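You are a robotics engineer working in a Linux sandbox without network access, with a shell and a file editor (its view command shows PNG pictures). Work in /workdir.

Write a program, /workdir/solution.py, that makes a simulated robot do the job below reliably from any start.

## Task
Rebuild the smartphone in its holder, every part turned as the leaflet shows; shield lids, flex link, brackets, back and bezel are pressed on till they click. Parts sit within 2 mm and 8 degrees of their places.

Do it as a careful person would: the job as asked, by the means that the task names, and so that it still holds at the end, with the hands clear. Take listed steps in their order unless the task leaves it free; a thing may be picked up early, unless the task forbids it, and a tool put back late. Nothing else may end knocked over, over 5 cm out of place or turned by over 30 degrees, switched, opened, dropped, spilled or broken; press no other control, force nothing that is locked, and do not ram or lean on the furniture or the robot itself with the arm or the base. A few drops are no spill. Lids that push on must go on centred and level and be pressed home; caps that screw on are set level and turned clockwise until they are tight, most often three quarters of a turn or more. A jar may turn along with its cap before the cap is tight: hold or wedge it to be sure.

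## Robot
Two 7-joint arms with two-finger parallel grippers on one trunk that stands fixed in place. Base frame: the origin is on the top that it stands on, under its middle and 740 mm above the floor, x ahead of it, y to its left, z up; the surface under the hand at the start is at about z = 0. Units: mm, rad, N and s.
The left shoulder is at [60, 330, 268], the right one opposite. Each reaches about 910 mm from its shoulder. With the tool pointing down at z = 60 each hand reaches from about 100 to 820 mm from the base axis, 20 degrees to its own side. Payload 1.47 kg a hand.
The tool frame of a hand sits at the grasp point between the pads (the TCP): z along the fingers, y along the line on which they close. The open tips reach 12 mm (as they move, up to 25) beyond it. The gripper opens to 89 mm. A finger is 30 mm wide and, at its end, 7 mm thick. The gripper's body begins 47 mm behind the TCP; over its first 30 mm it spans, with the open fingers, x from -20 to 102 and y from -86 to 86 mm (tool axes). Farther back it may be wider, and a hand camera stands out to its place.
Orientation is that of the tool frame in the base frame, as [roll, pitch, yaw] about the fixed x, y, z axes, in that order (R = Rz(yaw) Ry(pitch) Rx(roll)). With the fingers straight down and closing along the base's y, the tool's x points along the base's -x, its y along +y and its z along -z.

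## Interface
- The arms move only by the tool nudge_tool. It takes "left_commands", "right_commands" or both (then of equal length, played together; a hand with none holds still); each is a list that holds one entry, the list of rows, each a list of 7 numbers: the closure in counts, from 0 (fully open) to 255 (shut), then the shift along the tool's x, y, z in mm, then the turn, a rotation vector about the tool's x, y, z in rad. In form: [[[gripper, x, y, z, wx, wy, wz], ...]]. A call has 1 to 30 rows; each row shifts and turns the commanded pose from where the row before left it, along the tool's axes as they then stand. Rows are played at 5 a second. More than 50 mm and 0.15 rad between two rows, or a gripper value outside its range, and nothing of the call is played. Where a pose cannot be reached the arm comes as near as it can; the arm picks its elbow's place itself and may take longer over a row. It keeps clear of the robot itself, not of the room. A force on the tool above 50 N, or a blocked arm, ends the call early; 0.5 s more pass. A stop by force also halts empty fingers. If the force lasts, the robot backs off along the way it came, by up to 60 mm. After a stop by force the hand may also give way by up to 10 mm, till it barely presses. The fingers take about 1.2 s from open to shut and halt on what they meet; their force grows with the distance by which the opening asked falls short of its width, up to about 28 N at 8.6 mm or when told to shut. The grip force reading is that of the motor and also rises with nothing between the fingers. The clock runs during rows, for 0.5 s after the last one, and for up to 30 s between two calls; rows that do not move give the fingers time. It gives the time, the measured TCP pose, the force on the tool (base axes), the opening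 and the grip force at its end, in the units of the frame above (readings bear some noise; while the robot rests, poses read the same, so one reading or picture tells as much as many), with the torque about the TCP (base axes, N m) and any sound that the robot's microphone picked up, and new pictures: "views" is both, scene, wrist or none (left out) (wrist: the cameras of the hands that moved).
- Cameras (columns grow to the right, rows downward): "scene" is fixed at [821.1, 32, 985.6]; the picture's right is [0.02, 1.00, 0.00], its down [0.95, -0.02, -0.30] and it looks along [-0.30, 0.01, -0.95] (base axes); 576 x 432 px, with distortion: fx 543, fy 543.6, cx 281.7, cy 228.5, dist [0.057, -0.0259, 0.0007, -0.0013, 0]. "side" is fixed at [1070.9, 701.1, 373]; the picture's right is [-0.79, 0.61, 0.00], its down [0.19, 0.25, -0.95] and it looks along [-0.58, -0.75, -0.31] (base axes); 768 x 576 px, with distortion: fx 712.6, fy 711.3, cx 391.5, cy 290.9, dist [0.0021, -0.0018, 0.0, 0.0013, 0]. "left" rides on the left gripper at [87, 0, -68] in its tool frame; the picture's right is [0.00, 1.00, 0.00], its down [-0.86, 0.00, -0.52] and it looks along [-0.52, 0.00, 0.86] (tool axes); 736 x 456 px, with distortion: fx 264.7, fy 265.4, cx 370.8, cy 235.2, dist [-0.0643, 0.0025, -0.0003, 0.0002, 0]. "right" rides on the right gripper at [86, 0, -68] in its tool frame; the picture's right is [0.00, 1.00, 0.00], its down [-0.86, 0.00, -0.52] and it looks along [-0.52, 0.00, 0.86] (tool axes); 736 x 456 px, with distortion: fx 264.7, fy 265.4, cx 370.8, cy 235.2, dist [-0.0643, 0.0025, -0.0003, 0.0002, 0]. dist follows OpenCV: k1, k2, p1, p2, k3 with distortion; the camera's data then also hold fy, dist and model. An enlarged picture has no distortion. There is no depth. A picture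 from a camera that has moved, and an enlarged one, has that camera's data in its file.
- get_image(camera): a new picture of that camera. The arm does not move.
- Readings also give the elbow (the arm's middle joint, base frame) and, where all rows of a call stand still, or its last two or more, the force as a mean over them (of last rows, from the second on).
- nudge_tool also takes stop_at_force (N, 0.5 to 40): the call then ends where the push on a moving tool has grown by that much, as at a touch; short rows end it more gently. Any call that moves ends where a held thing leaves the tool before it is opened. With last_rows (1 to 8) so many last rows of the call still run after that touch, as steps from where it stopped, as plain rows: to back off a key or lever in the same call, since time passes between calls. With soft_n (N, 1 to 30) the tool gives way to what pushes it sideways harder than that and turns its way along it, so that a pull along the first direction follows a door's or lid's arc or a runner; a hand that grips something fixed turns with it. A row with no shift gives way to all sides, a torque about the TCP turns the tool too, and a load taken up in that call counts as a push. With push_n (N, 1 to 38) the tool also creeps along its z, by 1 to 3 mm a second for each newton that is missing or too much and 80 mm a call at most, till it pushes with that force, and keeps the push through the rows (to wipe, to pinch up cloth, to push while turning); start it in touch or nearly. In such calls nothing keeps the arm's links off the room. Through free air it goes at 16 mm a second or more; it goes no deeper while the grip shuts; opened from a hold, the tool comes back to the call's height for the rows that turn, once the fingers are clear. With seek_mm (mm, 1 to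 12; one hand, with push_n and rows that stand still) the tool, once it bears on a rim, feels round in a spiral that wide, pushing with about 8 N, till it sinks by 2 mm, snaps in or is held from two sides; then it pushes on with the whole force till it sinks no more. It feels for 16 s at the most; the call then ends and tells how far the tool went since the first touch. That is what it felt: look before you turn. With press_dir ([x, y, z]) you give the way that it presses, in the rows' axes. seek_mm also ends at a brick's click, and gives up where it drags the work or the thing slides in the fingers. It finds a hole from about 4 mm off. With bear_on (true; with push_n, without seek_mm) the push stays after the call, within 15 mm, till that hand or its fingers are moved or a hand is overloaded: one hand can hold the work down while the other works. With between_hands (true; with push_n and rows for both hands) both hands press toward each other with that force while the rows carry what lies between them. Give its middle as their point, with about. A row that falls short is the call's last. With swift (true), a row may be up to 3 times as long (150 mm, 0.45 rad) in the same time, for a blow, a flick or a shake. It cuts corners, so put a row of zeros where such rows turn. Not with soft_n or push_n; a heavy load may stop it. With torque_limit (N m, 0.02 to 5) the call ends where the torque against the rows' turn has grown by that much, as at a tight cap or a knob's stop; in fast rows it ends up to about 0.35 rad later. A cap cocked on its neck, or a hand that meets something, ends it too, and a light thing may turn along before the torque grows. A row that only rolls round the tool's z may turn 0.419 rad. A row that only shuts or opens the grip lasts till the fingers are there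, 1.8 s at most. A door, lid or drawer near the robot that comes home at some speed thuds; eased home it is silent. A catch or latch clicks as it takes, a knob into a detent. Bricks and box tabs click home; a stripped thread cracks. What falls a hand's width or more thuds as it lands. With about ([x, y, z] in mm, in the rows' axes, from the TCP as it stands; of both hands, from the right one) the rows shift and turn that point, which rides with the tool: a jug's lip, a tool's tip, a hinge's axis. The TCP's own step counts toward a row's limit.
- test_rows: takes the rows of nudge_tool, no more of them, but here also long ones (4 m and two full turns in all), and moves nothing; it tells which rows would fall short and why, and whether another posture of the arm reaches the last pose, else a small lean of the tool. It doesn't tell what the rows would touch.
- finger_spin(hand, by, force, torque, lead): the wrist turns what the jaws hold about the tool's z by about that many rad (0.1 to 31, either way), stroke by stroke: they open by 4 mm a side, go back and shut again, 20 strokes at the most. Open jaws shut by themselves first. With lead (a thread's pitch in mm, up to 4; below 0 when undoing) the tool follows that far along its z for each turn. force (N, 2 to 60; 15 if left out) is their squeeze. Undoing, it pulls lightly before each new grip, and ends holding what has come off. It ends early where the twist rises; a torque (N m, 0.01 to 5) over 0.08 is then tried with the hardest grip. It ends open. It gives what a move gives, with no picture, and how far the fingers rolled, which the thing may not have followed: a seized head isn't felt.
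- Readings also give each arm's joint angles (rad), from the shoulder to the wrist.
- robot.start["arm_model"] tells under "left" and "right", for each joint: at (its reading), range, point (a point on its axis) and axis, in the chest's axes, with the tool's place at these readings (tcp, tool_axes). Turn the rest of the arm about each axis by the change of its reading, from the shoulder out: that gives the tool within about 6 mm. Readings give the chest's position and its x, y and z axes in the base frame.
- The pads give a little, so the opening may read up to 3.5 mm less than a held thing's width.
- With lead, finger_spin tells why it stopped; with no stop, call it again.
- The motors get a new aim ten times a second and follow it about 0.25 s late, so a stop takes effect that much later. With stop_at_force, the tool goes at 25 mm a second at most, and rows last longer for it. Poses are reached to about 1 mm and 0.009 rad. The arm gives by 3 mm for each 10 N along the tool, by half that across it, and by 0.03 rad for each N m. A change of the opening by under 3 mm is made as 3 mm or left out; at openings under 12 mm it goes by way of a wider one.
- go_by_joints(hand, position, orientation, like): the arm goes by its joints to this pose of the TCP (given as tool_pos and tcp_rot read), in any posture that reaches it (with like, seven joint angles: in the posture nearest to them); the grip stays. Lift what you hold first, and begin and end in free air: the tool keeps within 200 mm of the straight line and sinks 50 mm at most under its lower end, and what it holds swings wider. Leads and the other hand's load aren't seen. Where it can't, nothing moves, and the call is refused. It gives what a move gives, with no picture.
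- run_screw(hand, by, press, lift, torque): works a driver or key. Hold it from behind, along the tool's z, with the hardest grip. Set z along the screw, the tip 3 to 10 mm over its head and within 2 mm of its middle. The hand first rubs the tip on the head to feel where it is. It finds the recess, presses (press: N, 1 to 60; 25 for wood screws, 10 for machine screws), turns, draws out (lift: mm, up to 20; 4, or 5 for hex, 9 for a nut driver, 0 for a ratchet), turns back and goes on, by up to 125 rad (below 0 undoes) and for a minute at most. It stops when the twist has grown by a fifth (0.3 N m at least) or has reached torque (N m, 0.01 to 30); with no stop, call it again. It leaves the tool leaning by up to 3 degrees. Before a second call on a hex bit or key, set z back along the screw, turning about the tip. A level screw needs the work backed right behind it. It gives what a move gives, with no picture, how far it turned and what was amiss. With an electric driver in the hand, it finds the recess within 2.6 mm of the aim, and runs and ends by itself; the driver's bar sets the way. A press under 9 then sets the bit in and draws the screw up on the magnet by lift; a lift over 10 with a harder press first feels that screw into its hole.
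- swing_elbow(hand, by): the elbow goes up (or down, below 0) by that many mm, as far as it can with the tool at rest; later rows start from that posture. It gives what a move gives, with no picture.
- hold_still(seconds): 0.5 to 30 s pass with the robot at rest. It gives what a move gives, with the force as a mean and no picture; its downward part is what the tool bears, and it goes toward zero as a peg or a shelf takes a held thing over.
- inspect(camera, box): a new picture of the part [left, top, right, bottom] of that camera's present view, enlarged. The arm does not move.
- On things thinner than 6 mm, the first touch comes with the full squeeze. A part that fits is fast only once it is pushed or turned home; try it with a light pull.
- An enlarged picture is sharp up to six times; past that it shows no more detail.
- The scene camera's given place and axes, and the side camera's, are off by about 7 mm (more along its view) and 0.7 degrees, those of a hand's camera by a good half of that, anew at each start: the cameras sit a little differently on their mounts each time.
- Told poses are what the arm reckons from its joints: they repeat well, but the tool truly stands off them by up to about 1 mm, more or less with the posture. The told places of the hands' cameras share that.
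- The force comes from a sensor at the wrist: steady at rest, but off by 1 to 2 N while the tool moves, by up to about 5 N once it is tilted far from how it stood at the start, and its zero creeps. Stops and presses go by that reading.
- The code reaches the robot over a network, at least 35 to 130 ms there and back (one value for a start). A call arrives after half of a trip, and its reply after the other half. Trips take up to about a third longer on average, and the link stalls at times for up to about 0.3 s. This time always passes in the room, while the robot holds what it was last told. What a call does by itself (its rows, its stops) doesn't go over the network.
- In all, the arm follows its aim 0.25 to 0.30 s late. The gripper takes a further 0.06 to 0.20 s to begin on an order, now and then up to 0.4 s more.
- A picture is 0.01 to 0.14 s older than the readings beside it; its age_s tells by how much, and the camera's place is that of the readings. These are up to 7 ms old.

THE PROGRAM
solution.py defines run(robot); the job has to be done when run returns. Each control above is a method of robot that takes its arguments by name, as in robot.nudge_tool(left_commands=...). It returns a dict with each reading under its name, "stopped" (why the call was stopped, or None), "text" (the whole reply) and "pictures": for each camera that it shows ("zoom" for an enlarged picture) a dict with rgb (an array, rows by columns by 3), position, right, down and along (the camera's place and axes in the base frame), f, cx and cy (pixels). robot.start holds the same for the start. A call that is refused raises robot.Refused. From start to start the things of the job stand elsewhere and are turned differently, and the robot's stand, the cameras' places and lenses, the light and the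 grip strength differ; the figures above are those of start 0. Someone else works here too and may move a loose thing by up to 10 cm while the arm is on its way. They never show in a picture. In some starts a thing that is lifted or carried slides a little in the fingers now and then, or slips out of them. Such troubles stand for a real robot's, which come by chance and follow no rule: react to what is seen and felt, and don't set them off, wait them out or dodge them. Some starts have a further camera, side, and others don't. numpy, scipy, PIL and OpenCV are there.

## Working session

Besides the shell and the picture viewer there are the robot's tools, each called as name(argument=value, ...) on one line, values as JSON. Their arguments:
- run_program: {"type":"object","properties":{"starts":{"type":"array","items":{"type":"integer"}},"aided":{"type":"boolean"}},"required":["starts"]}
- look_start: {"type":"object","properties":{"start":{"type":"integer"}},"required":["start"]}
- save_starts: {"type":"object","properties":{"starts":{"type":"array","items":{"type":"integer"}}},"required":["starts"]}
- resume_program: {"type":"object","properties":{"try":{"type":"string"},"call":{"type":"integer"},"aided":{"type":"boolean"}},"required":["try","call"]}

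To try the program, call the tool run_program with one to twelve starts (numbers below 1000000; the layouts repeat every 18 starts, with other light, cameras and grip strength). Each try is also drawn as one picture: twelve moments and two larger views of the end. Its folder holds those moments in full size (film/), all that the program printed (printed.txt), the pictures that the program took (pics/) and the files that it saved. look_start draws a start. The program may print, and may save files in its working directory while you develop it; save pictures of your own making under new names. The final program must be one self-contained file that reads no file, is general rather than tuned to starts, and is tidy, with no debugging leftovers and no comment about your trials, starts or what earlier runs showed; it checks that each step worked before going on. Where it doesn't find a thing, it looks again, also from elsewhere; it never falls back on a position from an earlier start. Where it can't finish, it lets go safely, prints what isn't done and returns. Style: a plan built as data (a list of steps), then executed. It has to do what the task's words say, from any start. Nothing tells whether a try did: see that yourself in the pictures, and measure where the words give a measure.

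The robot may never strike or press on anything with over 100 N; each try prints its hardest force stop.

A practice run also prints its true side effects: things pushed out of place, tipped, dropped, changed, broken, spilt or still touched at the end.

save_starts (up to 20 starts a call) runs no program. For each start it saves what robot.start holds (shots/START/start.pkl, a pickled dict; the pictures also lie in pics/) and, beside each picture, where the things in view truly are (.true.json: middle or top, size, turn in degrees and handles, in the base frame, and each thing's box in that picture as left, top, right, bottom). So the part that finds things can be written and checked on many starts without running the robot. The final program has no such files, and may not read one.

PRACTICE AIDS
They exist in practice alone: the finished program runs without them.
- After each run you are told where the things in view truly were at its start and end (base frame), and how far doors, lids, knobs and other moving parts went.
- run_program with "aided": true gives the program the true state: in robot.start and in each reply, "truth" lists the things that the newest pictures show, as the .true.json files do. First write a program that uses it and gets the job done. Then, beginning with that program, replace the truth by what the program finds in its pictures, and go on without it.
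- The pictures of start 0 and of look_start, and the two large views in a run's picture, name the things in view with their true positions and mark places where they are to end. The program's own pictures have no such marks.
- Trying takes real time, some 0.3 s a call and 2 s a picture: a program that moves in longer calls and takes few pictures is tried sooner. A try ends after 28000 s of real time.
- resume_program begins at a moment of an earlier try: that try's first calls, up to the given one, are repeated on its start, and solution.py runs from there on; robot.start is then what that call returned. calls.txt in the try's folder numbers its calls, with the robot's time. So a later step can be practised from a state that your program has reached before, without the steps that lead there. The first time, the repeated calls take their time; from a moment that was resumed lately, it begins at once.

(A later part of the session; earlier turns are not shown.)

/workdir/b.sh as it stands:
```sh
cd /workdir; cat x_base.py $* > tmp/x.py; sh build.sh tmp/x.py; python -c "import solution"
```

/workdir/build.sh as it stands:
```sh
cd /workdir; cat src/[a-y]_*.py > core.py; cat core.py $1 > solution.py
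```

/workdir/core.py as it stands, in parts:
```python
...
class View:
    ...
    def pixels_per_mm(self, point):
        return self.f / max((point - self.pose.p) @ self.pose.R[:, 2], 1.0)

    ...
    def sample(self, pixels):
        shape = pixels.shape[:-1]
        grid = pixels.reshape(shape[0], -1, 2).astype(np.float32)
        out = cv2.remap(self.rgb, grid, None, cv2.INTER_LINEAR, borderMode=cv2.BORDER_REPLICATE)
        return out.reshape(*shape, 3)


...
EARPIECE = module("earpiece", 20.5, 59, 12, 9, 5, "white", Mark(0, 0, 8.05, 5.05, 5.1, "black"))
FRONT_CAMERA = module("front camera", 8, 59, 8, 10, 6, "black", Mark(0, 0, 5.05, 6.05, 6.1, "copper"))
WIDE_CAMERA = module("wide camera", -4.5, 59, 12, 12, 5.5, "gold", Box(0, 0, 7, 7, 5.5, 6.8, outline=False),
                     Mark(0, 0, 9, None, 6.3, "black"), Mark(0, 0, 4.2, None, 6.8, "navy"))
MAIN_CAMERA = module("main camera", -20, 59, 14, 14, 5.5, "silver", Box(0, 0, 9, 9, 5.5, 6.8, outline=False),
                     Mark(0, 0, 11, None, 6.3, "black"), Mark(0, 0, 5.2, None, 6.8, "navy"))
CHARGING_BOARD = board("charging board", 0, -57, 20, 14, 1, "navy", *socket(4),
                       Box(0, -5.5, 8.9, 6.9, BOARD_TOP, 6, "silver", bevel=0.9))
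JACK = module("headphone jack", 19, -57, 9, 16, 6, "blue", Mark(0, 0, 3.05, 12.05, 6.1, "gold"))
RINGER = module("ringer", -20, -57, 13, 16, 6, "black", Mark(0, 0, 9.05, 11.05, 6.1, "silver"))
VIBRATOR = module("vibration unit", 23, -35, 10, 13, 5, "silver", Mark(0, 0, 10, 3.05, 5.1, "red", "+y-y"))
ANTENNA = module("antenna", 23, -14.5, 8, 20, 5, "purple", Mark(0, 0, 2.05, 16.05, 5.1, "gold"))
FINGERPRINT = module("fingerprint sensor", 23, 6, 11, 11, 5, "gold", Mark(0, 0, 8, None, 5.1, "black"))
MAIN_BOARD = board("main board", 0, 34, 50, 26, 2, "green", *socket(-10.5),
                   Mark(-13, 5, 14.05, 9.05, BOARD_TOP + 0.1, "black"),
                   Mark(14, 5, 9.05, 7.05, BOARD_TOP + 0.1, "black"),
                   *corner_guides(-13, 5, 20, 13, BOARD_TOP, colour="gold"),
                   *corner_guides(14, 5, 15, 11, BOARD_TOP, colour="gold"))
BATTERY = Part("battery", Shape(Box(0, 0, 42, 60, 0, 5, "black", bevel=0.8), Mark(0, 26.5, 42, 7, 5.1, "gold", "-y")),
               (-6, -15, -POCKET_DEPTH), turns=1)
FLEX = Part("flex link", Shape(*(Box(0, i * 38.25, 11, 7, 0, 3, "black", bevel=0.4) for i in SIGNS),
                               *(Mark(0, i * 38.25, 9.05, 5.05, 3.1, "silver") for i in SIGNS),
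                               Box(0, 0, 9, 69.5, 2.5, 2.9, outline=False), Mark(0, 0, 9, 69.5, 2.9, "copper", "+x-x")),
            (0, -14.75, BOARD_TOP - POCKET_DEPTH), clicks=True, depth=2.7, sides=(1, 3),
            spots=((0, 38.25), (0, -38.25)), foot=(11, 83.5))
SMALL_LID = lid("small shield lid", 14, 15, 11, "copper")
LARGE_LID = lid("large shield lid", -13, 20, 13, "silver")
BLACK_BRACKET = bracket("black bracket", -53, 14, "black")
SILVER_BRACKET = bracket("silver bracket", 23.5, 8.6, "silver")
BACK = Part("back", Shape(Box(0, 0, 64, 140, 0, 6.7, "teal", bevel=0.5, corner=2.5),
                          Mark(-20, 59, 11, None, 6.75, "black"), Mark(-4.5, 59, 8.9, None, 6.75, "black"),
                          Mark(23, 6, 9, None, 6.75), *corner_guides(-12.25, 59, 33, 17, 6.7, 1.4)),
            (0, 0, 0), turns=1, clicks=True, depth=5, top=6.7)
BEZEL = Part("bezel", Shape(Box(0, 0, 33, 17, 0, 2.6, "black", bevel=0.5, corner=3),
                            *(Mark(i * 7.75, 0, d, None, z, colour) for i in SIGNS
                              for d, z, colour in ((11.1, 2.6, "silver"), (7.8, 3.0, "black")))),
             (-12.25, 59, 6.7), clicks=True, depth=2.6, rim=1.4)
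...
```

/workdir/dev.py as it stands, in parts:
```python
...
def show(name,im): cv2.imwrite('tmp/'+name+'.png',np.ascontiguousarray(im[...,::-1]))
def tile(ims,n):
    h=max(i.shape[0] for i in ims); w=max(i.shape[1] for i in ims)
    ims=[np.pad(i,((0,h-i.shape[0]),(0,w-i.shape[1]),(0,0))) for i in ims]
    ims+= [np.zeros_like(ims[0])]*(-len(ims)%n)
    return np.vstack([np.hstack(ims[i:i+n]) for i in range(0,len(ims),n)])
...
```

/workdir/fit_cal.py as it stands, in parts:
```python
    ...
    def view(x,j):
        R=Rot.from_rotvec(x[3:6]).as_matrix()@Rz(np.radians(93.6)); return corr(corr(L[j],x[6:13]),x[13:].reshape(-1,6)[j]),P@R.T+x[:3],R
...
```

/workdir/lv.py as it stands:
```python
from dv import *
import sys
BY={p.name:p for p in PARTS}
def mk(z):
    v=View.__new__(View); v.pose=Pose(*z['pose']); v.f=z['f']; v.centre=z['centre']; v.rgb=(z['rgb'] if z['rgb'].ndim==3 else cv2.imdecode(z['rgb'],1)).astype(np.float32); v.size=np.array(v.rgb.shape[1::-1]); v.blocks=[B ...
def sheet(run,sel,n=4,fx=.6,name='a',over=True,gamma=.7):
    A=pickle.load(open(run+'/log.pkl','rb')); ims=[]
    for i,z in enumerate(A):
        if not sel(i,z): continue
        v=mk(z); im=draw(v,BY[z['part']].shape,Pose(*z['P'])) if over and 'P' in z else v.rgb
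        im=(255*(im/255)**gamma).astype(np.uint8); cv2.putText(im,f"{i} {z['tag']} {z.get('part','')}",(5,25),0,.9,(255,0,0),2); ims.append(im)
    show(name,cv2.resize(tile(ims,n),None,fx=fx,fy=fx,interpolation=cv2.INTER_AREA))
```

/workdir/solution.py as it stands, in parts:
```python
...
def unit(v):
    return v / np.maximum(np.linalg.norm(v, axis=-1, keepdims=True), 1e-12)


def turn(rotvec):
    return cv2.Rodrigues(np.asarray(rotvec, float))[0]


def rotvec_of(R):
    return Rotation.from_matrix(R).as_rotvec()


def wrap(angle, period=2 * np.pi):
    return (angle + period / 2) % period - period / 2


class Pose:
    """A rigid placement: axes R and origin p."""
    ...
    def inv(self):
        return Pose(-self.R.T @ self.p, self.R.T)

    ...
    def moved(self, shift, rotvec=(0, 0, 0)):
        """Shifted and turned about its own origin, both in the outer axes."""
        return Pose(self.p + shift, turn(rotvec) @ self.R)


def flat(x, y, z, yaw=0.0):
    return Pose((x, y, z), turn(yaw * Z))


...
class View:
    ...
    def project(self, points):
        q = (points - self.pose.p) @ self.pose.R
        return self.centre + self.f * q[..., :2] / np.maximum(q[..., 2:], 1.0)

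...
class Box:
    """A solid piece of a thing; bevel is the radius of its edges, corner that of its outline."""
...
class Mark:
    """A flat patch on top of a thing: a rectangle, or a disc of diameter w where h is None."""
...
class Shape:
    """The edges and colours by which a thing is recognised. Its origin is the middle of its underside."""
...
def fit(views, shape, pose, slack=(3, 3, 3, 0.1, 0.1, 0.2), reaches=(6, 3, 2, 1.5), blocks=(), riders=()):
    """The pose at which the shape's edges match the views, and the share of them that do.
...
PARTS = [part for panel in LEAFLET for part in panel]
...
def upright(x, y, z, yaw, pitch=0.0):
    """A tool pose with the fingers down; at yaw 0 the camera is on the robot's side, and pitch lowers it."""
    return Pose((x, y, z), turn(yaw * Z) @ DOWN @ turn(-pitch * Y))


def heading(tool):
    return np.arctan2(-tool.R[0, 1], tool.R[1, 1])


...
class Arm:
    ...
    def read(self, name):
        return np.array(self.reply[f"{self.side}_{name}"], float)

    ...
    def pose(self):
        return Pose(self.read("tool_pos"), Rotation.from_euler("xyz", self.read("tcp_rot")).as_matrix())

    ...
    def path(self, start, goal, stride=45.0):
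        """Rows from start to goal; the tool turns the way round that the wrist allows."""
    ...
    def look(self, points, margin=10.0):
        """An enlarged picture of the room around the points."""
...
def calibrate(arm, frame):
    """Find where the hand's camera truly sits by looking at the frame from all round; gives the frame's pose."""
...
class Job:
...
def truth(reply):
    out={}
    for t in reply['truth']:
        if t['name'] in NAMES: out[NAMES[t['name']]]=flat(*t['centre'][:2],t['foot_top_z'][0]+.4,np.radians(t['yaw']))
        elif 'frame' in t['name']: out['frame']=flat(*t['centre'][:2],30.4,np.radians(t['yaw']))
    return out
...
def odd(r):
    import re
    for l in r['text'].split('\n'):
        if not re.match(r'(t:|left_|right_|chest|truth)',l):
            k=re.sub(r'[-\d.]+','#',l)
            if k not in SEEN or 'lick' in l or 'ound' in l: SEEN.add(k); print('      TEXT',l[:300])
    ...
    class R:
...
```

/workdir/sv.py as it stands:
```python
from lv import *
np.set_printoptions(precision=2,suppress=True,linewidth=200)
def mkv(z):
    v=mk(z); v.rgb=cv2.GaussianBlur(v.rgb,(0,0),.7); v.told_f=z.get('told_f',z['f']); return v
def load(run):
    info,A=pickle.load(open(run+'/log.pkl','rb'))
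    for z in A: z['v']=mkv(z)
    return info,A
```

```bash
cd /workdir
cat > src/d_0kin.py <<'E'


# ---------------------------------------------------------------- an arm's joints

class Chain:
    """The kinematics of one arm, from the robot's own description of it."""

    def __init__(self, start, side):
        model, chest = start["arm_model"][side], Pose(start["chest position"], np.transpose(start["chest axes"]))
        self.points, self.axes = chest(model["point"]), unit(np.array(model["axis"]) @ chest.R.T)
        self.at, self.limits = np.array(model["at"]), np.array(model["range"])
        self.tool = chest @ Pose(model["tcp"], Rotation.from_matrix(np.transpose(model["tool_axes"])).as_matrix())
        self.shoulder = self.points[1]

    def shifts(self, joints):
        """How each link has moved from where the description has it."""
        turns = [turn(axis * angle) for axis, angle in zip(self.axes, joints - self.at)]
        return [*itertools.accumulate((Pose(p - R @ p, R) for p, R in zip(self.points, turns)), Pose.__matmul__)]

    def solve(self, tool, swivel):
        """The joint angles for a tool pose with the third joint at swivel, or None; at 0 the elbow is up."""
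        dx, dy, _ = tool.p - self.shoulder
        bearing, sense = np.arctan2(dy, dx), np.sign(self.axes[0][2])
        joints = np.array([sense * bearing - 0.7 * swivel, 0.4, swivel, 1.8, 0, 0.9,
                           -sense * wrap(heading(tool) - bearing - np.pi)])
        for _ in range(20):
            shifts = self.shifts(joints)
            now = shifts[-1] @ self.tool
            error = np.r_[tool.p - now.p, 300 * rotvec_of(tool.R @ now.R.T)]
            if np.abs(error).max() < 0.5:
                joints = wrap(joints)
                return joints if np.all(np.abs(joints - self.limits.mean(1)) < np.ptp(self.limits, axis=1) / 2 - 0.15) else None
            axes = np.array([s.R @ axis for s, axis in zip(shifts, self.axes)])
            levers = now.p - [s(point) for s, point in zip(shifts, self.points)]
            J = np.hstack([np.cross(axes, levers), 300 * axes]).T * (np.arange(7) != 2)
            step = np.linalg.solve(J.T @ J + 30 * np.eye(7), J.T @ error)
            joints = joints + step / max(1, np.abs(step).max() / 0.5)
        return None
E
cat > x_probe.py <<'E'
SHEET=Shape(Box(0,0,420,297,0,0.1,outline=False),Mark(0,0,420,297,0),step=8)
def sheet_at(x,y,yaw): return flat(x,y,10,yaw+np.pi/2)@Pose((0,0,0),turn(np.radians(59.3)*X))@Pose((0,148.5,0))
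def find_sheet(view):
    gx,gy=(cv2.Sobel(np.sqrt(view.rgb),cv2.CV_32F,*d) for d in((1,0),(0,1)))
    t=np.dstack([np.sum(gx*gx-gy*gy,2),np.sum(2*gx*gy,2)]); f=cv2.GaussianBlur(t/(np.linalg.norm(t,axis=2,keepdims=True)+10),(0,0),2)
    sh=np.array([(x,y,0) for x in range(220,400,6) for y in range(-360,361,6)]); out=[]
    for yaw in np.arange(-.3,.31,.025):
        P=sheet_at(0,0,yaw); a,b=(view.project(P(SHEET.point+k*SHEET.along)+sh[:,None]) for k in(0,1))
        ang=2*np.arctan2(*(b-a).T[::-1]).T; g=cv2.remap(f,a.astype(np.float32),None,cv2.INTER_LINEAR)
        sc=-np.mean(g[...,0]*np.cos(ang)+g[...,1]*np.sin(ang),1); out.append((sc.max(),P.moved(sh[sc.argmax()])))
    sc,P=max(out,key=lambda o:o[0])
    return fit([view],SHEET,P,(10,10,3,.01,.01,.05))
def jump(a,tool,q):
    t0=a.reply.get('t'); a.reply=a.robot.go_by_joints(hand=a.side,position=list(map(float,tool.p)),orientation=list(map(float,Rotation.from_matrix(tool.R).as_euler('xyz'))),like=list(map(float,q))); a.aim=tool; odd(a.reply)
def run(robot):
    T=truth(robot.start); J=Job(robot); F=T.pop('frame'); L,R=J.arms; CL,CR=Chain(robot.start,'left'),Chain(robot.start,'right')
    def to(a,C,tool,sw=0):
        q=C.solve(tool,sw); t=time.time(); t0=robot.hold_still(seconds=.5)['t']; jump(a,tool,q); print('jump',q,a.read('joint angles')-q,a.reply['t']-t0,a.pose.p-tool.p)
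    to(L,CL,upright(330,450,330,np.pi)); to(R,CR,upright(450,-100,300,np.pi)); calibrate(R,F)
    to(R,CR,upright(400,0,450,np.pi-.3,.25))
    v=R.look([(250,y,z) for y in(-400,600) for z in(0,300)]); P,sc=find_sheet(v); print(P([(-210,148.5,0),(210,148.5,0)]),sc)
    def where():
        global PP
        v=R.look(P([(i*210,j*148,0) for i in(-1,1) for j in(-1,1)]),30); return fit([v],SHEET,P,(10,10,3,.01,.01,.05),(12,6,3,2,1.5))[0]
    P=where()
    for j1 in (.9,.6,.3,0,-.3,-.6):
        def at(j2):
            q=np.array([j1,j2,0,.9,0,1.5,0.]); q[3]=1.3-.7*j2+ (0.0); q[5]=np.pi-q[3]-q[1]; return q
        hit=False
        for j2 in np.arange(0,1.06,.07):
            q=np.array([j1,j2,0,2.-1.1*j2,0,1.2,0.]); q[5]=np.pi-q[3]-q[1]
            tool=CL.shifts(q)[-1]@CL.tool
            if j1>.5 and j2<.3: continue
            try: jump(L,tool,q)
            except robot.Refused as e: print('ref',j1,j2,e); continue
            q=L.read('joint angles'); S=Pose(CL.shoulder,turn(-q[0]*Z)@turn(q[1]*Y)); E=S.inv(P([(t,148.5,0) for t in np.linspace(210,-210,421)])); E=E[(E[:,1]>-120)&(E[:,1]<47)]
            if len(E)==0 or E[:,0].min()>100: continue
            Q=where(); d=Q((210,148.5,0))-P((210,148.5,0)); P=Q
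            print(j1,round(j2,2),q[:3],'edge',E[0].round(),E[-1].round(),'moved',d.round(1),'leant' in L.reply['text'])
            if np.hypot(*d[:2])>2 or 'leant' in L.reply['text']: break
        q=np.array([j1,0,0,2,0,np.pi-2,0.]); 
        try: jump(L,CL.shifts(q)[-1]@CL.tool,q)
        except robot.Refused as e: print('ref',e)
E
sh b.sh x_probe.py; python - <<'E'
from solution import *
s=pickle.load(open('/workdir/shots/3/start.pkl','rb'))
for side in('left','right'):
    C=Chain(s,side); print(C.shoulder, C.points)
    sg=np.sign(C.shoulder[1])
    for sw in(0,.5,-.5,1):
        t=time.time(); print(C.solve(upright(600,100*sg,30,np.pi+1*sg),sw),time.time()-t)
    print(C.solve(upright(760,330*sg,30,np.pi),0),C.solve(upright(770,330*sg,30,np.pi),0),C.solve(upright(300,330*sg,30,np.pi),0))
E
```

```text
[ 60.  329.8 268. ] [[ 60.  329.8 268. ]
 [ 60.  329.8 268. ]
 [  7.5 382.  551.5]
 [ 47.6 350.9 564.7]
 [323.1 133.4 551.9]
 [323.1 133.4 551.9]
 [382.4  86.  454.8]]
[0.4  0.64 0.   1.73 0.   0.76 1.4 ] 0.0011699199676513672
[-0.02  0.72  0.5   1.72 -0.44  0.82  1.68] 0.0009801387786865234
[ 0.83  0.72 -0.5   1.72  0.44  0.82  1.12] 0.0009002685546875
[-0.37  0.98  1.    1.67 -0.94  1.05  1.94] 0.0011107921600341797
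[-0.    1.07  0.    0.96  0.    1.11 -0.  ] [-0.    1.15  0.    0.83  0.    1.16 -0.  ] None
[  60.  -330.2  268. ] [[  60.  -330.2  268. ]
 [  60.  -330.2  268. ]
 [ 164.3 -566.1  407. ]
 [ 205.4 -538.1  423.8]
 [ 491.6 -380.5  552.6]
 [ 491.6 -380.5  552.6]
 [ 549.5 -331.1  455.7]]
[ 0.4   0.64  0.    1.73 -0.    0.76  1.4 ] 0.0007088184356689453
[-0.02  0.72  0.5   1.72 -0.44  0.82  1.68] 0.0009407997131347656
[ 0.83  0.72 -0.5   1.72  0.44  0.82  1.12] 0.0008780956268310547
[-0.37  0.98  1.    1.67 -0.94  1.05  1.94] 0.0010864734649658203
[ 0.    1.08  0.    0.96 -0.    1.11  0.  ] [ 0.    1.15  0.    0.83 -0.    1.16  0.  ] None
```

run_program(starts=[0], aided=true)

```text
start 0: the program ran to its end; ended at 97 s after 99 calls; force stops 0; side effects: none; picture: runs/027_start0/film.png
truly, at the start (base frame, mm): clamped phone frame middle [576.0, 9.0, 18.0], turned 94.0 degrees; main camera middle [452.0, 124.0, 7.0], turned -127.0 degrees; wide camera middle [397.0, 40.0, 7.0], turned 41.0 degrees; front camera middle [495.0, -181.0, 7.0], turned -97.0 degrees; earpiece middle [403.0, 88.0, 7.0], turned 114.0 degrees; ringer module middle [663.0, 93.0, 7.0], turned -157.0 degrees; headphone jack middle [626.0, 398.0, 7.0], turned -155.0 degrees; vibration unit middle [598.0, 278.0, 7.0], turned 146.0 degrees; antenna module middle [422.0, -35.0, 7.0], turned -162.0 degrees; fingerprint sensor middle [584.0, -274.0, 7.0], turned -153.0 degrees; green main board middle [530.0, -120.0, 15.0], turned 90.0 degrees; blue charging board middle [546.0, 190.0, 16.0], turned 90.0 degrees; smartphone battery middle [565.0, -220.0, 16.0], turned 90.0 degrees; large shield lid middle [610.0, -80.0, 15.0], turned 90.0 degrees; small shield lid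 middle [610.0, -140.0, 15.0], turned 90.0 degrees; main flex link middle [480.0, 260.0, 14.0], turned 90.0 degrees
truly, at the end (base frame, mm): clamped phone frame middle [576.0, 9.0, 18.0], turned 94.0 degrees; main camera middle [452.0, 124.0, 7.0], turned -127.0 degrees; wide camera middle [397.0, 40.0, 7.0], turned 41.0 degrees; front camera middle [495.0, -181.0, 7.0], turned -97.0 degrees; earpiece middle [403.0, 88.0, 7.0], turned 114.0 degrees; ringer module middle [663.0, 93.0, 7.0], turned -157.0 degrees; headphone jack middle [626.0, 398.0, 7.0], turned -155.0 degrees; vibration unit middle [598.0, 278.0, 7.0], turned 146.0 degrees; antenna module middle [422.0, -35.0, 7.0], turned -162.0 degrees; fingerprint sensor middle [584.0, -274.0, 7.0], turned -153.0 degrees; green main board middle [530.0, -120.0, 15.0], turned 90.0 degrees; blue charging board middle [546.0, 190.0, 16.0], turned 90.0 degrees; smartphone battery middle [565.0, -220.0, 16.0], turned 90.0 degrees; large shield lid middle [610.0, -80.0, 15.0], turned 90.0 degrees; small shield lid middle [610.0, -140.0, 15.0], turned 90.0 degrees; main flex link middle [480.0, 260.0, 14.0], turned 90.0 degrees
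[0.28 0.35 0.02] edge [ 97. -49.  32.] [ 112. -119.   38.] moved [0.1 0.  0. ] False
0.3 0.42 [0.28 0.42 0.02] edge [ 95. -49.  39.] [ 109. -120.   46.] moved [-0.  0. -0.] False
0.3 0.49 [0.28 0.49 0.02] edge [ 92. -49.  46.] [ 106. -120.   53.] moved [ 0.1 -0.  -0. ] False
0.3 0.56 [0.28 0.56 0.02] edge [ 88. -49.  52.] [ 102. -120.   61.] moved [-0.1 -0.  -0.1] False
0.3 0.63 [0.28 0.63 0.02] edge [ 84. -48.  58.] [  98. -120.   68.] moved [0.1 0.  0.1] False
0.3 0.7 [0.29 0.7  0.02] edge [ 80. -48.  64.] [  93. -119.   74.] moved [-0.1 -0.   0. ] False
0.3 0.77 [0.29 0.77 0.02] edge [ 76. -48.  69.] [  87. -119.   81.] moved [ 0.1 -0.   0. ] False
0.3 0.84 [0.29 0.84 0.02] edge [ 71. -48.  75.] [  82. -119.   87.] moved [-0.  0. -0.] False
0.3 0.91 [0.29 0.91 0.02] edge [ 66. -48.  79.] [  76. -119.   92.] moved [-0.1  0.1 -0.1] False
      TEXT the left upper arm leant on something, up to 29 N
0.3 0.98 [0.29 0.98 0.02] edge [ 60. -48.  83.] [  69. -120.   97.] moved [-1.5  0.1  0.2] True
0 0.0 [ 0.11  0.   -0.11] edge [ 91. -65.  -3.] [  94. -119.   -2.] moved [ 2.1 -0.  -0.2] False
-0.3 0.0 [-0.04  0.   -0.26] edge [ 82. -78.  -3.] [  78. -119.   -3.] moved [-0.2 -0.1  0. ] False
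-0.3 0.07 [-0.28  0.07 -0.02] edge [ 61. -96.   1.] [  53. -119.    1.] moved [ 0.  0. -0.] False
-0.3 0.14 [-0.28  0.14 -0.02] edge [ 61. -96.   6.] [  53. -119.    4.] moved [ 0. -0.  0.] False
-0.3 0.21 [-0.28  0.21 -0.02] edge [ 61. -96.  10.] [  52. -119.    8.] moved [-0.   0.   0.1] False
-0.3 0.28 [-0.28  0.28 -0.02] edge [ 60. -96.  14.] [  52. -119.   12.] moved [0. 0. 0.] False
-0.3 0.35 [-0.28  0.35 -0.02] edge [ 58. -96.  18.] [  51. -119.   16.] moved [-0.1 -0.  -0. ] False
-0.3 0.42 [-0.28  0.42 -0.02] edge [ 57. -96.  22.] [  49. -119.   19.] moved [ 0.1 -0.  -0. ] False
-0.3 0.49 [-0.28  0.49 -0.02] edge [ 55. -96.  26.] [  48. -119.   22.] moved [-0.1  0.  -0. ] False
-0.3 0.56 [-0.28  0.56 -0.02] edge [ 53. -96.  30.] [  46. -120.   25.] moved [0.1 0.  0. ] False
-0.3 0.63 [-0.28  0.63 -0.02] edge [ 51. -96.  33.] [  44. -120.   28.] moved [ 0. -0. -0.] False
-0.3 0.7 [-0.28  0.7  -0.02] edge [ 48. -96.  37.] [  42. -120.   32.] moved [0.4 0.2 0. ] True
-0.6 0.0 [-0.41  0.   -0.19] edge [  48. -103.   -3.] [  40. -119.   -3.] moved [ 0.6  0.2 -0.1] False
-0.6 0.07 [-0.41  0.07 -0.19] edge [  49. -103.    1.] [  40. -119.    0.] moved [-0.4 -0.1  0. ] False
-0.6 0.14 [-0.56  0.14 -0.04] edge [  33. -109.    2.] [  26. -120.    1.] moved [9.4 3.  0.2] False
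```

```bash
cd /workdir; head -32 runs/027_start0/printed.txt | cut -c1-170
```

```text
jump [-0.42 -0.63  0.    2.3   0.    1.46 -0.42] [ 0.02 -0.   -0.02  0.   -0.01 -0.    0.01] 3.4999999999999996 [0.2 0.2 0. ]
jump [ 0.53 -0.09  0.    1.93  0.    1.3   0.53] [ 0.03 -0.   -0.04  0.    0.    0.   -0.  ] 4.2 [ 0.1 -0.4  0.2]
      TEXT right joints allow a turn about the tool's z of: [1.047, -5.934]
jump [0.65 0.23 0.   1.1  0.22 1.95 1.02] [-0.08  0.    0.11 -0.   -0.03 -0.01  0.02] 4.100000000000001 [0.3 0.  0.3]
[[ 120.9  -164.34  265.2 ]
 [ 145.11  254.96  264.71]] 0.9887640476226807
ref 0.9 0.35000000000000003 it found no way there; nothing moved
ref 0.9 0.42000000000000004 it found no way there; nothing moved
ref 0.9 0.49000000000000005 it found no way there; nothing moved
ref 0.9 0.56 it found no way there; nothing moved
ref 0.9 0.6300000000000001 it found no way there; nothing moved
0.9 0.7 [ 0.91  0.7  -0.01] edge [87. 20. 69.] [ 208. -120.  172.] moved [ 2.6 -1.5  1.3] False
ref it found no way there; nothing moved
ref 0.6 0.35000000000000003 it found no way there; nothing moved
ref 0.6 0.42000000000000004 it found no way there; nothing moved
      TEXT the left forearm leant on something, up to 6 N
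0.6 0.56 [0.59 0.56 0.01] edge [ 98. -15.  60.] [ 150. -120.   94.] moved [-2.7  3.2 -1.1] False
ref it found no way there; nothing moved
0.3 0.21 [0.28 0.21 0.02] edge [100. -47.  18.] [ 116. -119.   22.] moved [ 0.6 -1.6  0.1] False
0.3 0.28 [0.28 0.28 0.02] edge [ 99. -49.  26.] [ 114. -120.   30.] moved [-0.2 -0.1 -0.1] False
0.3 0.35 [0.28 0.35 0.02] edge [ 97. -49.  32.] [ 112. -119.   38.] moved [0.1 0.  0. ] False
0.3 0.42 [0.28 0.42 0.02] edge [ 95. -49.  39.] [ 109. -120.   46.] moved [-0.  0. -0.] False
0.3 0.49 [0.28 0.49 0.02] edge [ 92. -49.  46.] [ 106. -120.   53.] moved [ 0.1 -0.  -0. ] False
0.3 0.56 [0.28 0.56 0.02] edge [ 88. -49.  52.] [ 102. -120.   61.] moved [-0.1 -0.  -0.1] False
0.3 0.63 [0.28 0.63 0.02] edge [ 84. -48.  58.] [  98. -120.   68.] moved [0.1 0.  0.1] False
0.3 0.7 [0.29 0.7  0.02] edge [ 80. -48.  64.] [  93. -119.   74.] moved [-0.1 -0.   0. ] False
0.3 0.77 [0.29 0.77 0.02] edge [ 76. -48.  69.] [  87. -119.   81.] moved [ 0.1 -0.   0. ] False
0.3 0.84 [0.29 0.84 0.02] edge [ 71. -48.  75.] [  82. -119.   87.] moved [-0.  0. -0.] False
0.3 0.91 [0.29 0.91 0.02] edge [ 66. -48.  79.] [  76. -119.   92.] moved [-0.1  0.1 -0.1] False
      TEXT the left upper arm leant on something, up to 29 N
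0.3 0.98 [0.29 0.98 0.02] edge [ 60. -48.  83.] [  69. -120.   97.] moved [-1.5  0.1  0.2] True
0 0.0 [ 0.11  0.   -0.11] edge [ 91. -65.  -3.] [  94. -119.   -2.] moved [ 2.1 -0.  -0.2] False
```

```bash
cd /workdir
cat > tmp/clr.py <<'E'
import sys; sys.path.insert(0,'.')
from solution import *
import json
np.set_printoptions(precision=0,suppress=True,linewidth=200)
L=pickle.load(open('tmp/leaf.pkl','rb')); L2=pickle.load(open('tmp/leaf2.pkl','rb'))
def clear(C,tool,sw,P):
    q=C.solve(tool,sw)
    if q is None: return -99
    sg=np.sign(C.shoulder[1]); S=Pose(C.shoulder,turn(-sg*q[0]*Z)@turn(q[1]*Y))
    pts=S([(0,-45*sg,z) for z in range(0,151,25)]+[(0,0,z) for z in range(100,300,40)]); r=np.array([68]*7+[55]*5)
    l=P.inv(pts); return (np.linalg.norm(np.maximum(np.abs(l)-(210,148.5,0),0),axis=1)-r).min()
SW=(-.6,-.3,0,.3,.6,.9,1.2,1.5)
for s in range(18):
    st=pickle.load(open(f'shots/{s}/start.pkl','rb')); C={k:Chain(st,k) for k in('left','right')}
    x=L[s]; P=Pose(*L2[s]) if s in L2 and s not in(1,3,12) else sheet_at(x[0]-10,x[1],x[2])
    T={}
    for c in('scene','side','left','right'):
        for t in json.load(open(f'shots/{s}/pics/000_{c}.true.json'))['things']: T[t['name']]=t
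    f=T.pop('clamped phone frame'); F=flat(*f['centre'][:2],55,np.radians(f['yaw']))
    def row(k,p): a=np.arctan2(*(p-C[k].shoulder)[1::-1]); return np.array([clear(C[k],upright(*p,a+np.pi),sw,P) for sw in SW])
    print(s,P((210,148.5,0)),'seats',*[np.min([row(k,F((*p.seat[:2],0))) for p in PARTS[:12]],0) for k in C])
    for n,t in T.items():
        c=[row(k,np.array([*t['centre'][:2],30])) for k in C]
        if max(c[0][2],c[1][2])<10: print('      ',n[:12],t['centre'][:2],*[r for r in c if r.max()>-99])
E
python tmp/clr.py
```

```text
0 [147. 253. 265.] seats [ 15.  19.  11.   2.  -8. -15. -20. -24.] [24. 32. 38. 42. 47. 50. 53. 54.]
       ringer modul [663.0, 93.0] [ 16.  15.   7.  -0.  -5.  -8.  -9. -10.]
1 [158. 283. 265.] seats [ 48.  46.  40.  27.  12.  -4. -21. -36.] [89. 90. 89. 87. 88. 90. 92. 93.]
2 [126. 274. 265.] seats [ 24.  15.   5.  -6. -16. -24. -29. -31.] [22. 33. 41. 48. 53. 58. 60. 61.]
       headphone ja [582.0, 212.0] [ 21.  12.   1. -11. -20. -24. -26. -26.]
       vibration un [637.0, 406.0] [ -3.  -8. -16. -22. -24. -26. -25. -24.]
       blue chargin [546.0, 240.0] [ 26.  15.   2. -10. -19. -25. -26. -25.]
       main flex li [480.0, 310.0] [ 26.  14.   1. -12. -23. -26. -22. -17.]
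3 [112. 255. 265.] seats [ 26.  17.   7.  -4. -14. -20. -22. -22.] [56. 56. 55. 53. 53. 55. 56. 57.]
       vibration un [569.0, 223.0] [ 15.   6.  -5. -14. -19. -21. -19. -17.]
4 [162. 234. 265.] seats [70. 64. 53. 42. 32. 26. 24. 24.] [29. 31. 29. 29. 29. 30. 32. 32.]
5 [146. 189. 265.] seats [62. 59. 55. 51. 48. 49. 50. 51.] [ 25.  28.  21.  11.   0.  -9. -16. -21.]
6 [ 79. 158. 265.] seats [53. 56. 57. 57. 59. 60. 60. 60.] [ 44.  42.  30.  18.   6.  -3.  -9. -13.]
       wide camera [657.0, -156.0] [20. 15.  9.  1. -4. -6. -6. -6.]
7 [173. 232. 265.] seats [78. 75. 64. 52. 42. 35. 33. 33.] [39. 37. 34. 30. 27. 27. 27. 27.]
8 [129. 151. 266.] seats [29. 39. 46. 52. 57. 61. 64. 65.] [ 42.  42.  38.  26.  13.  -0. -11. -20.]
9 [101. 198. 265.] seats [26. 26. 23. 20. 19. 20. 21. 21.] [68. 63. 53. 44. 35. 31. 31. 31.]
       earpiece [676.0, -23.0] [-18.  -9.  -1.   4.   8.  12.  13.  13.] [8. 8. 7. 6. 5. 7. 8. 8.]
10 [144. 276. 265.] seats [ 39.  38.  27.  14.   0. -12. -24. -32.] [86. 87. 86. 84. 84. 86. 88. 90.]
       vibration un [640.0, 260.0] [ 22.  15.   5.  -4. -10. -15. -15. -15.]
11 [145. 234. 265.] seats [57. 48. 37. 28. 20. 15. 15. 15.] [43. 45. 39. 32. 26. 21. 18. 16.]
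12 [113. 225. 265.] seats [35. 28. 20. 12.  7.  5.  5.  5.] [31. 30. 27. 24. 22. 22. 24. 23.]
       headphone ja [549.0, 440.0] [17. 11.  7.  5.  9. 17. 26. 30.]
13 [148. 188. 265.] seats [72. 67. 61. 53. 49. 47. 48. 48.] [66. 68. 60. 47. 35. 26. 20. 16.]
14 [160. 192. 265.] seats [84. 79. 70. 62. 57. 54. 55. 55.] [19. 14.  9.  2. -2. -2. -3. -3.]
       front camera [439.0, -290.0] [ 32.  19.   8.   1.   1.   8.  21. -60.]
       smartphone b [565.0, -220.0] [21. 15.  7.  3.  0.  3.  8. 11.]
       small shield [610.0, -140.0] [-18. -18. -18. -24. -27. -32. -34. -37.] [12. 10.  6.  2.  1.  0.  2.  3.]
15 [ 97. 209. 265.] seats [39. 32. 24. 18. 15. 14. 16. 17.] [47. 50. 41. 31. 22. 14.  9.  5.]
       headphone ja [660.0, 85.0] [ 2.  7. 10. 11. 13. 15. 14. 14.]
16 [160. 492. 265.] seats [ 62.  54.  42.  29.  16.   3. -13. -41.] [176. 205. 228. 234. 240. 245. 249. 251.]
17 [160. 255. 265.] seats [49. 49. 38. 27. 16.  7.  2. -1.] [32. 37. 40. 42. 44. 47. 49. 50.]
```

```bash
cd /workdir
cat >> sv.py <<'E'
NAMES={'earpiece':EARPIECE,'front camera':FRONT_CAMERA,'wide camera':WIDE_CAMERA,'main camera':MAIN_CAMERA,'blue charging board':CHARGING_BOARD,'headphone jack':JACK,'ringer module':RINGER,'vibration unit':VIBRATOR,'antenna module':ANTENNA,'fingerprint sensor':FINGERPRINT,'green main board':MAIN_BOARD,'smartphone battery':BATTERY,'main flex link':FLEX,'small shield lid':SMALL_LID,'large shield lid':LARGE_LID}
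def truths(info):
    T={NAMES[t['name']]:t for t in info['truth'] if t['name'] in NAMES}
    b=np.array(T[CHARGING_BOARD]['centre'][:2])-(546,190)
    for p,xy in ((SILVER_BRACKET,(465,190)),(BLACK_BRACKET,(400,190)),(BACK,(455,370)),(BEZEL,(595,380))): T[p]=dict(centre=[*(b+xy),15],yaw=90,tilt=0,foot_top_z=[13,18])
    return T
def best_view(A,c,tags=('zoom',)):
    c=np.array(c,float); V=[z for z in A if z['tag'] in tags]
    return min(V,key=lambda z:np.max(np.abs(z['v'].project(c)/z['v'].size*2-1)))['v']
def crop(v,c,r=16,n=128):
    q=v.project(np.array(c,float)); k=v.pixels_per_mm(np.array(c,float)); a=np.linspace(-r,r,n)*k
    return np.clip(v.sample(q+np.dstack(np.meshgrid(a,a))),0,255).astype(np.uint8)
SUR=(1,3,5,7,8,9,11,12,13)
E
cat > tmp/v.py <<'E'
import sys,time; sys.path.insert(0,'.')
from sv import *
ims=[]
for s in SUR:
    info,A=load(f'runs/026_start{s}'); T=truths(info)
    for p in (EARPIECE,FRONT_CAMERA,WIDE_CAMERA,MAIN_CAMERA,JACK,RINGER,VIBRATOR,ANTENNA,FINGERPRINT,SMALL_LID,LARGE_LID,CHARGING_BOARD):
        im=crop(best_view(A,T[p]['centre']),T[p]['centre'])
        if T[p]['tilt']: cv2.putText(im,str(T[p]['tilt']),(2,14),0,.5,(255,0,255),2)
        ims.append(im)
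show('a',tile(ims,12))
E
python tmp/v.py
```

```text
(no output)
```

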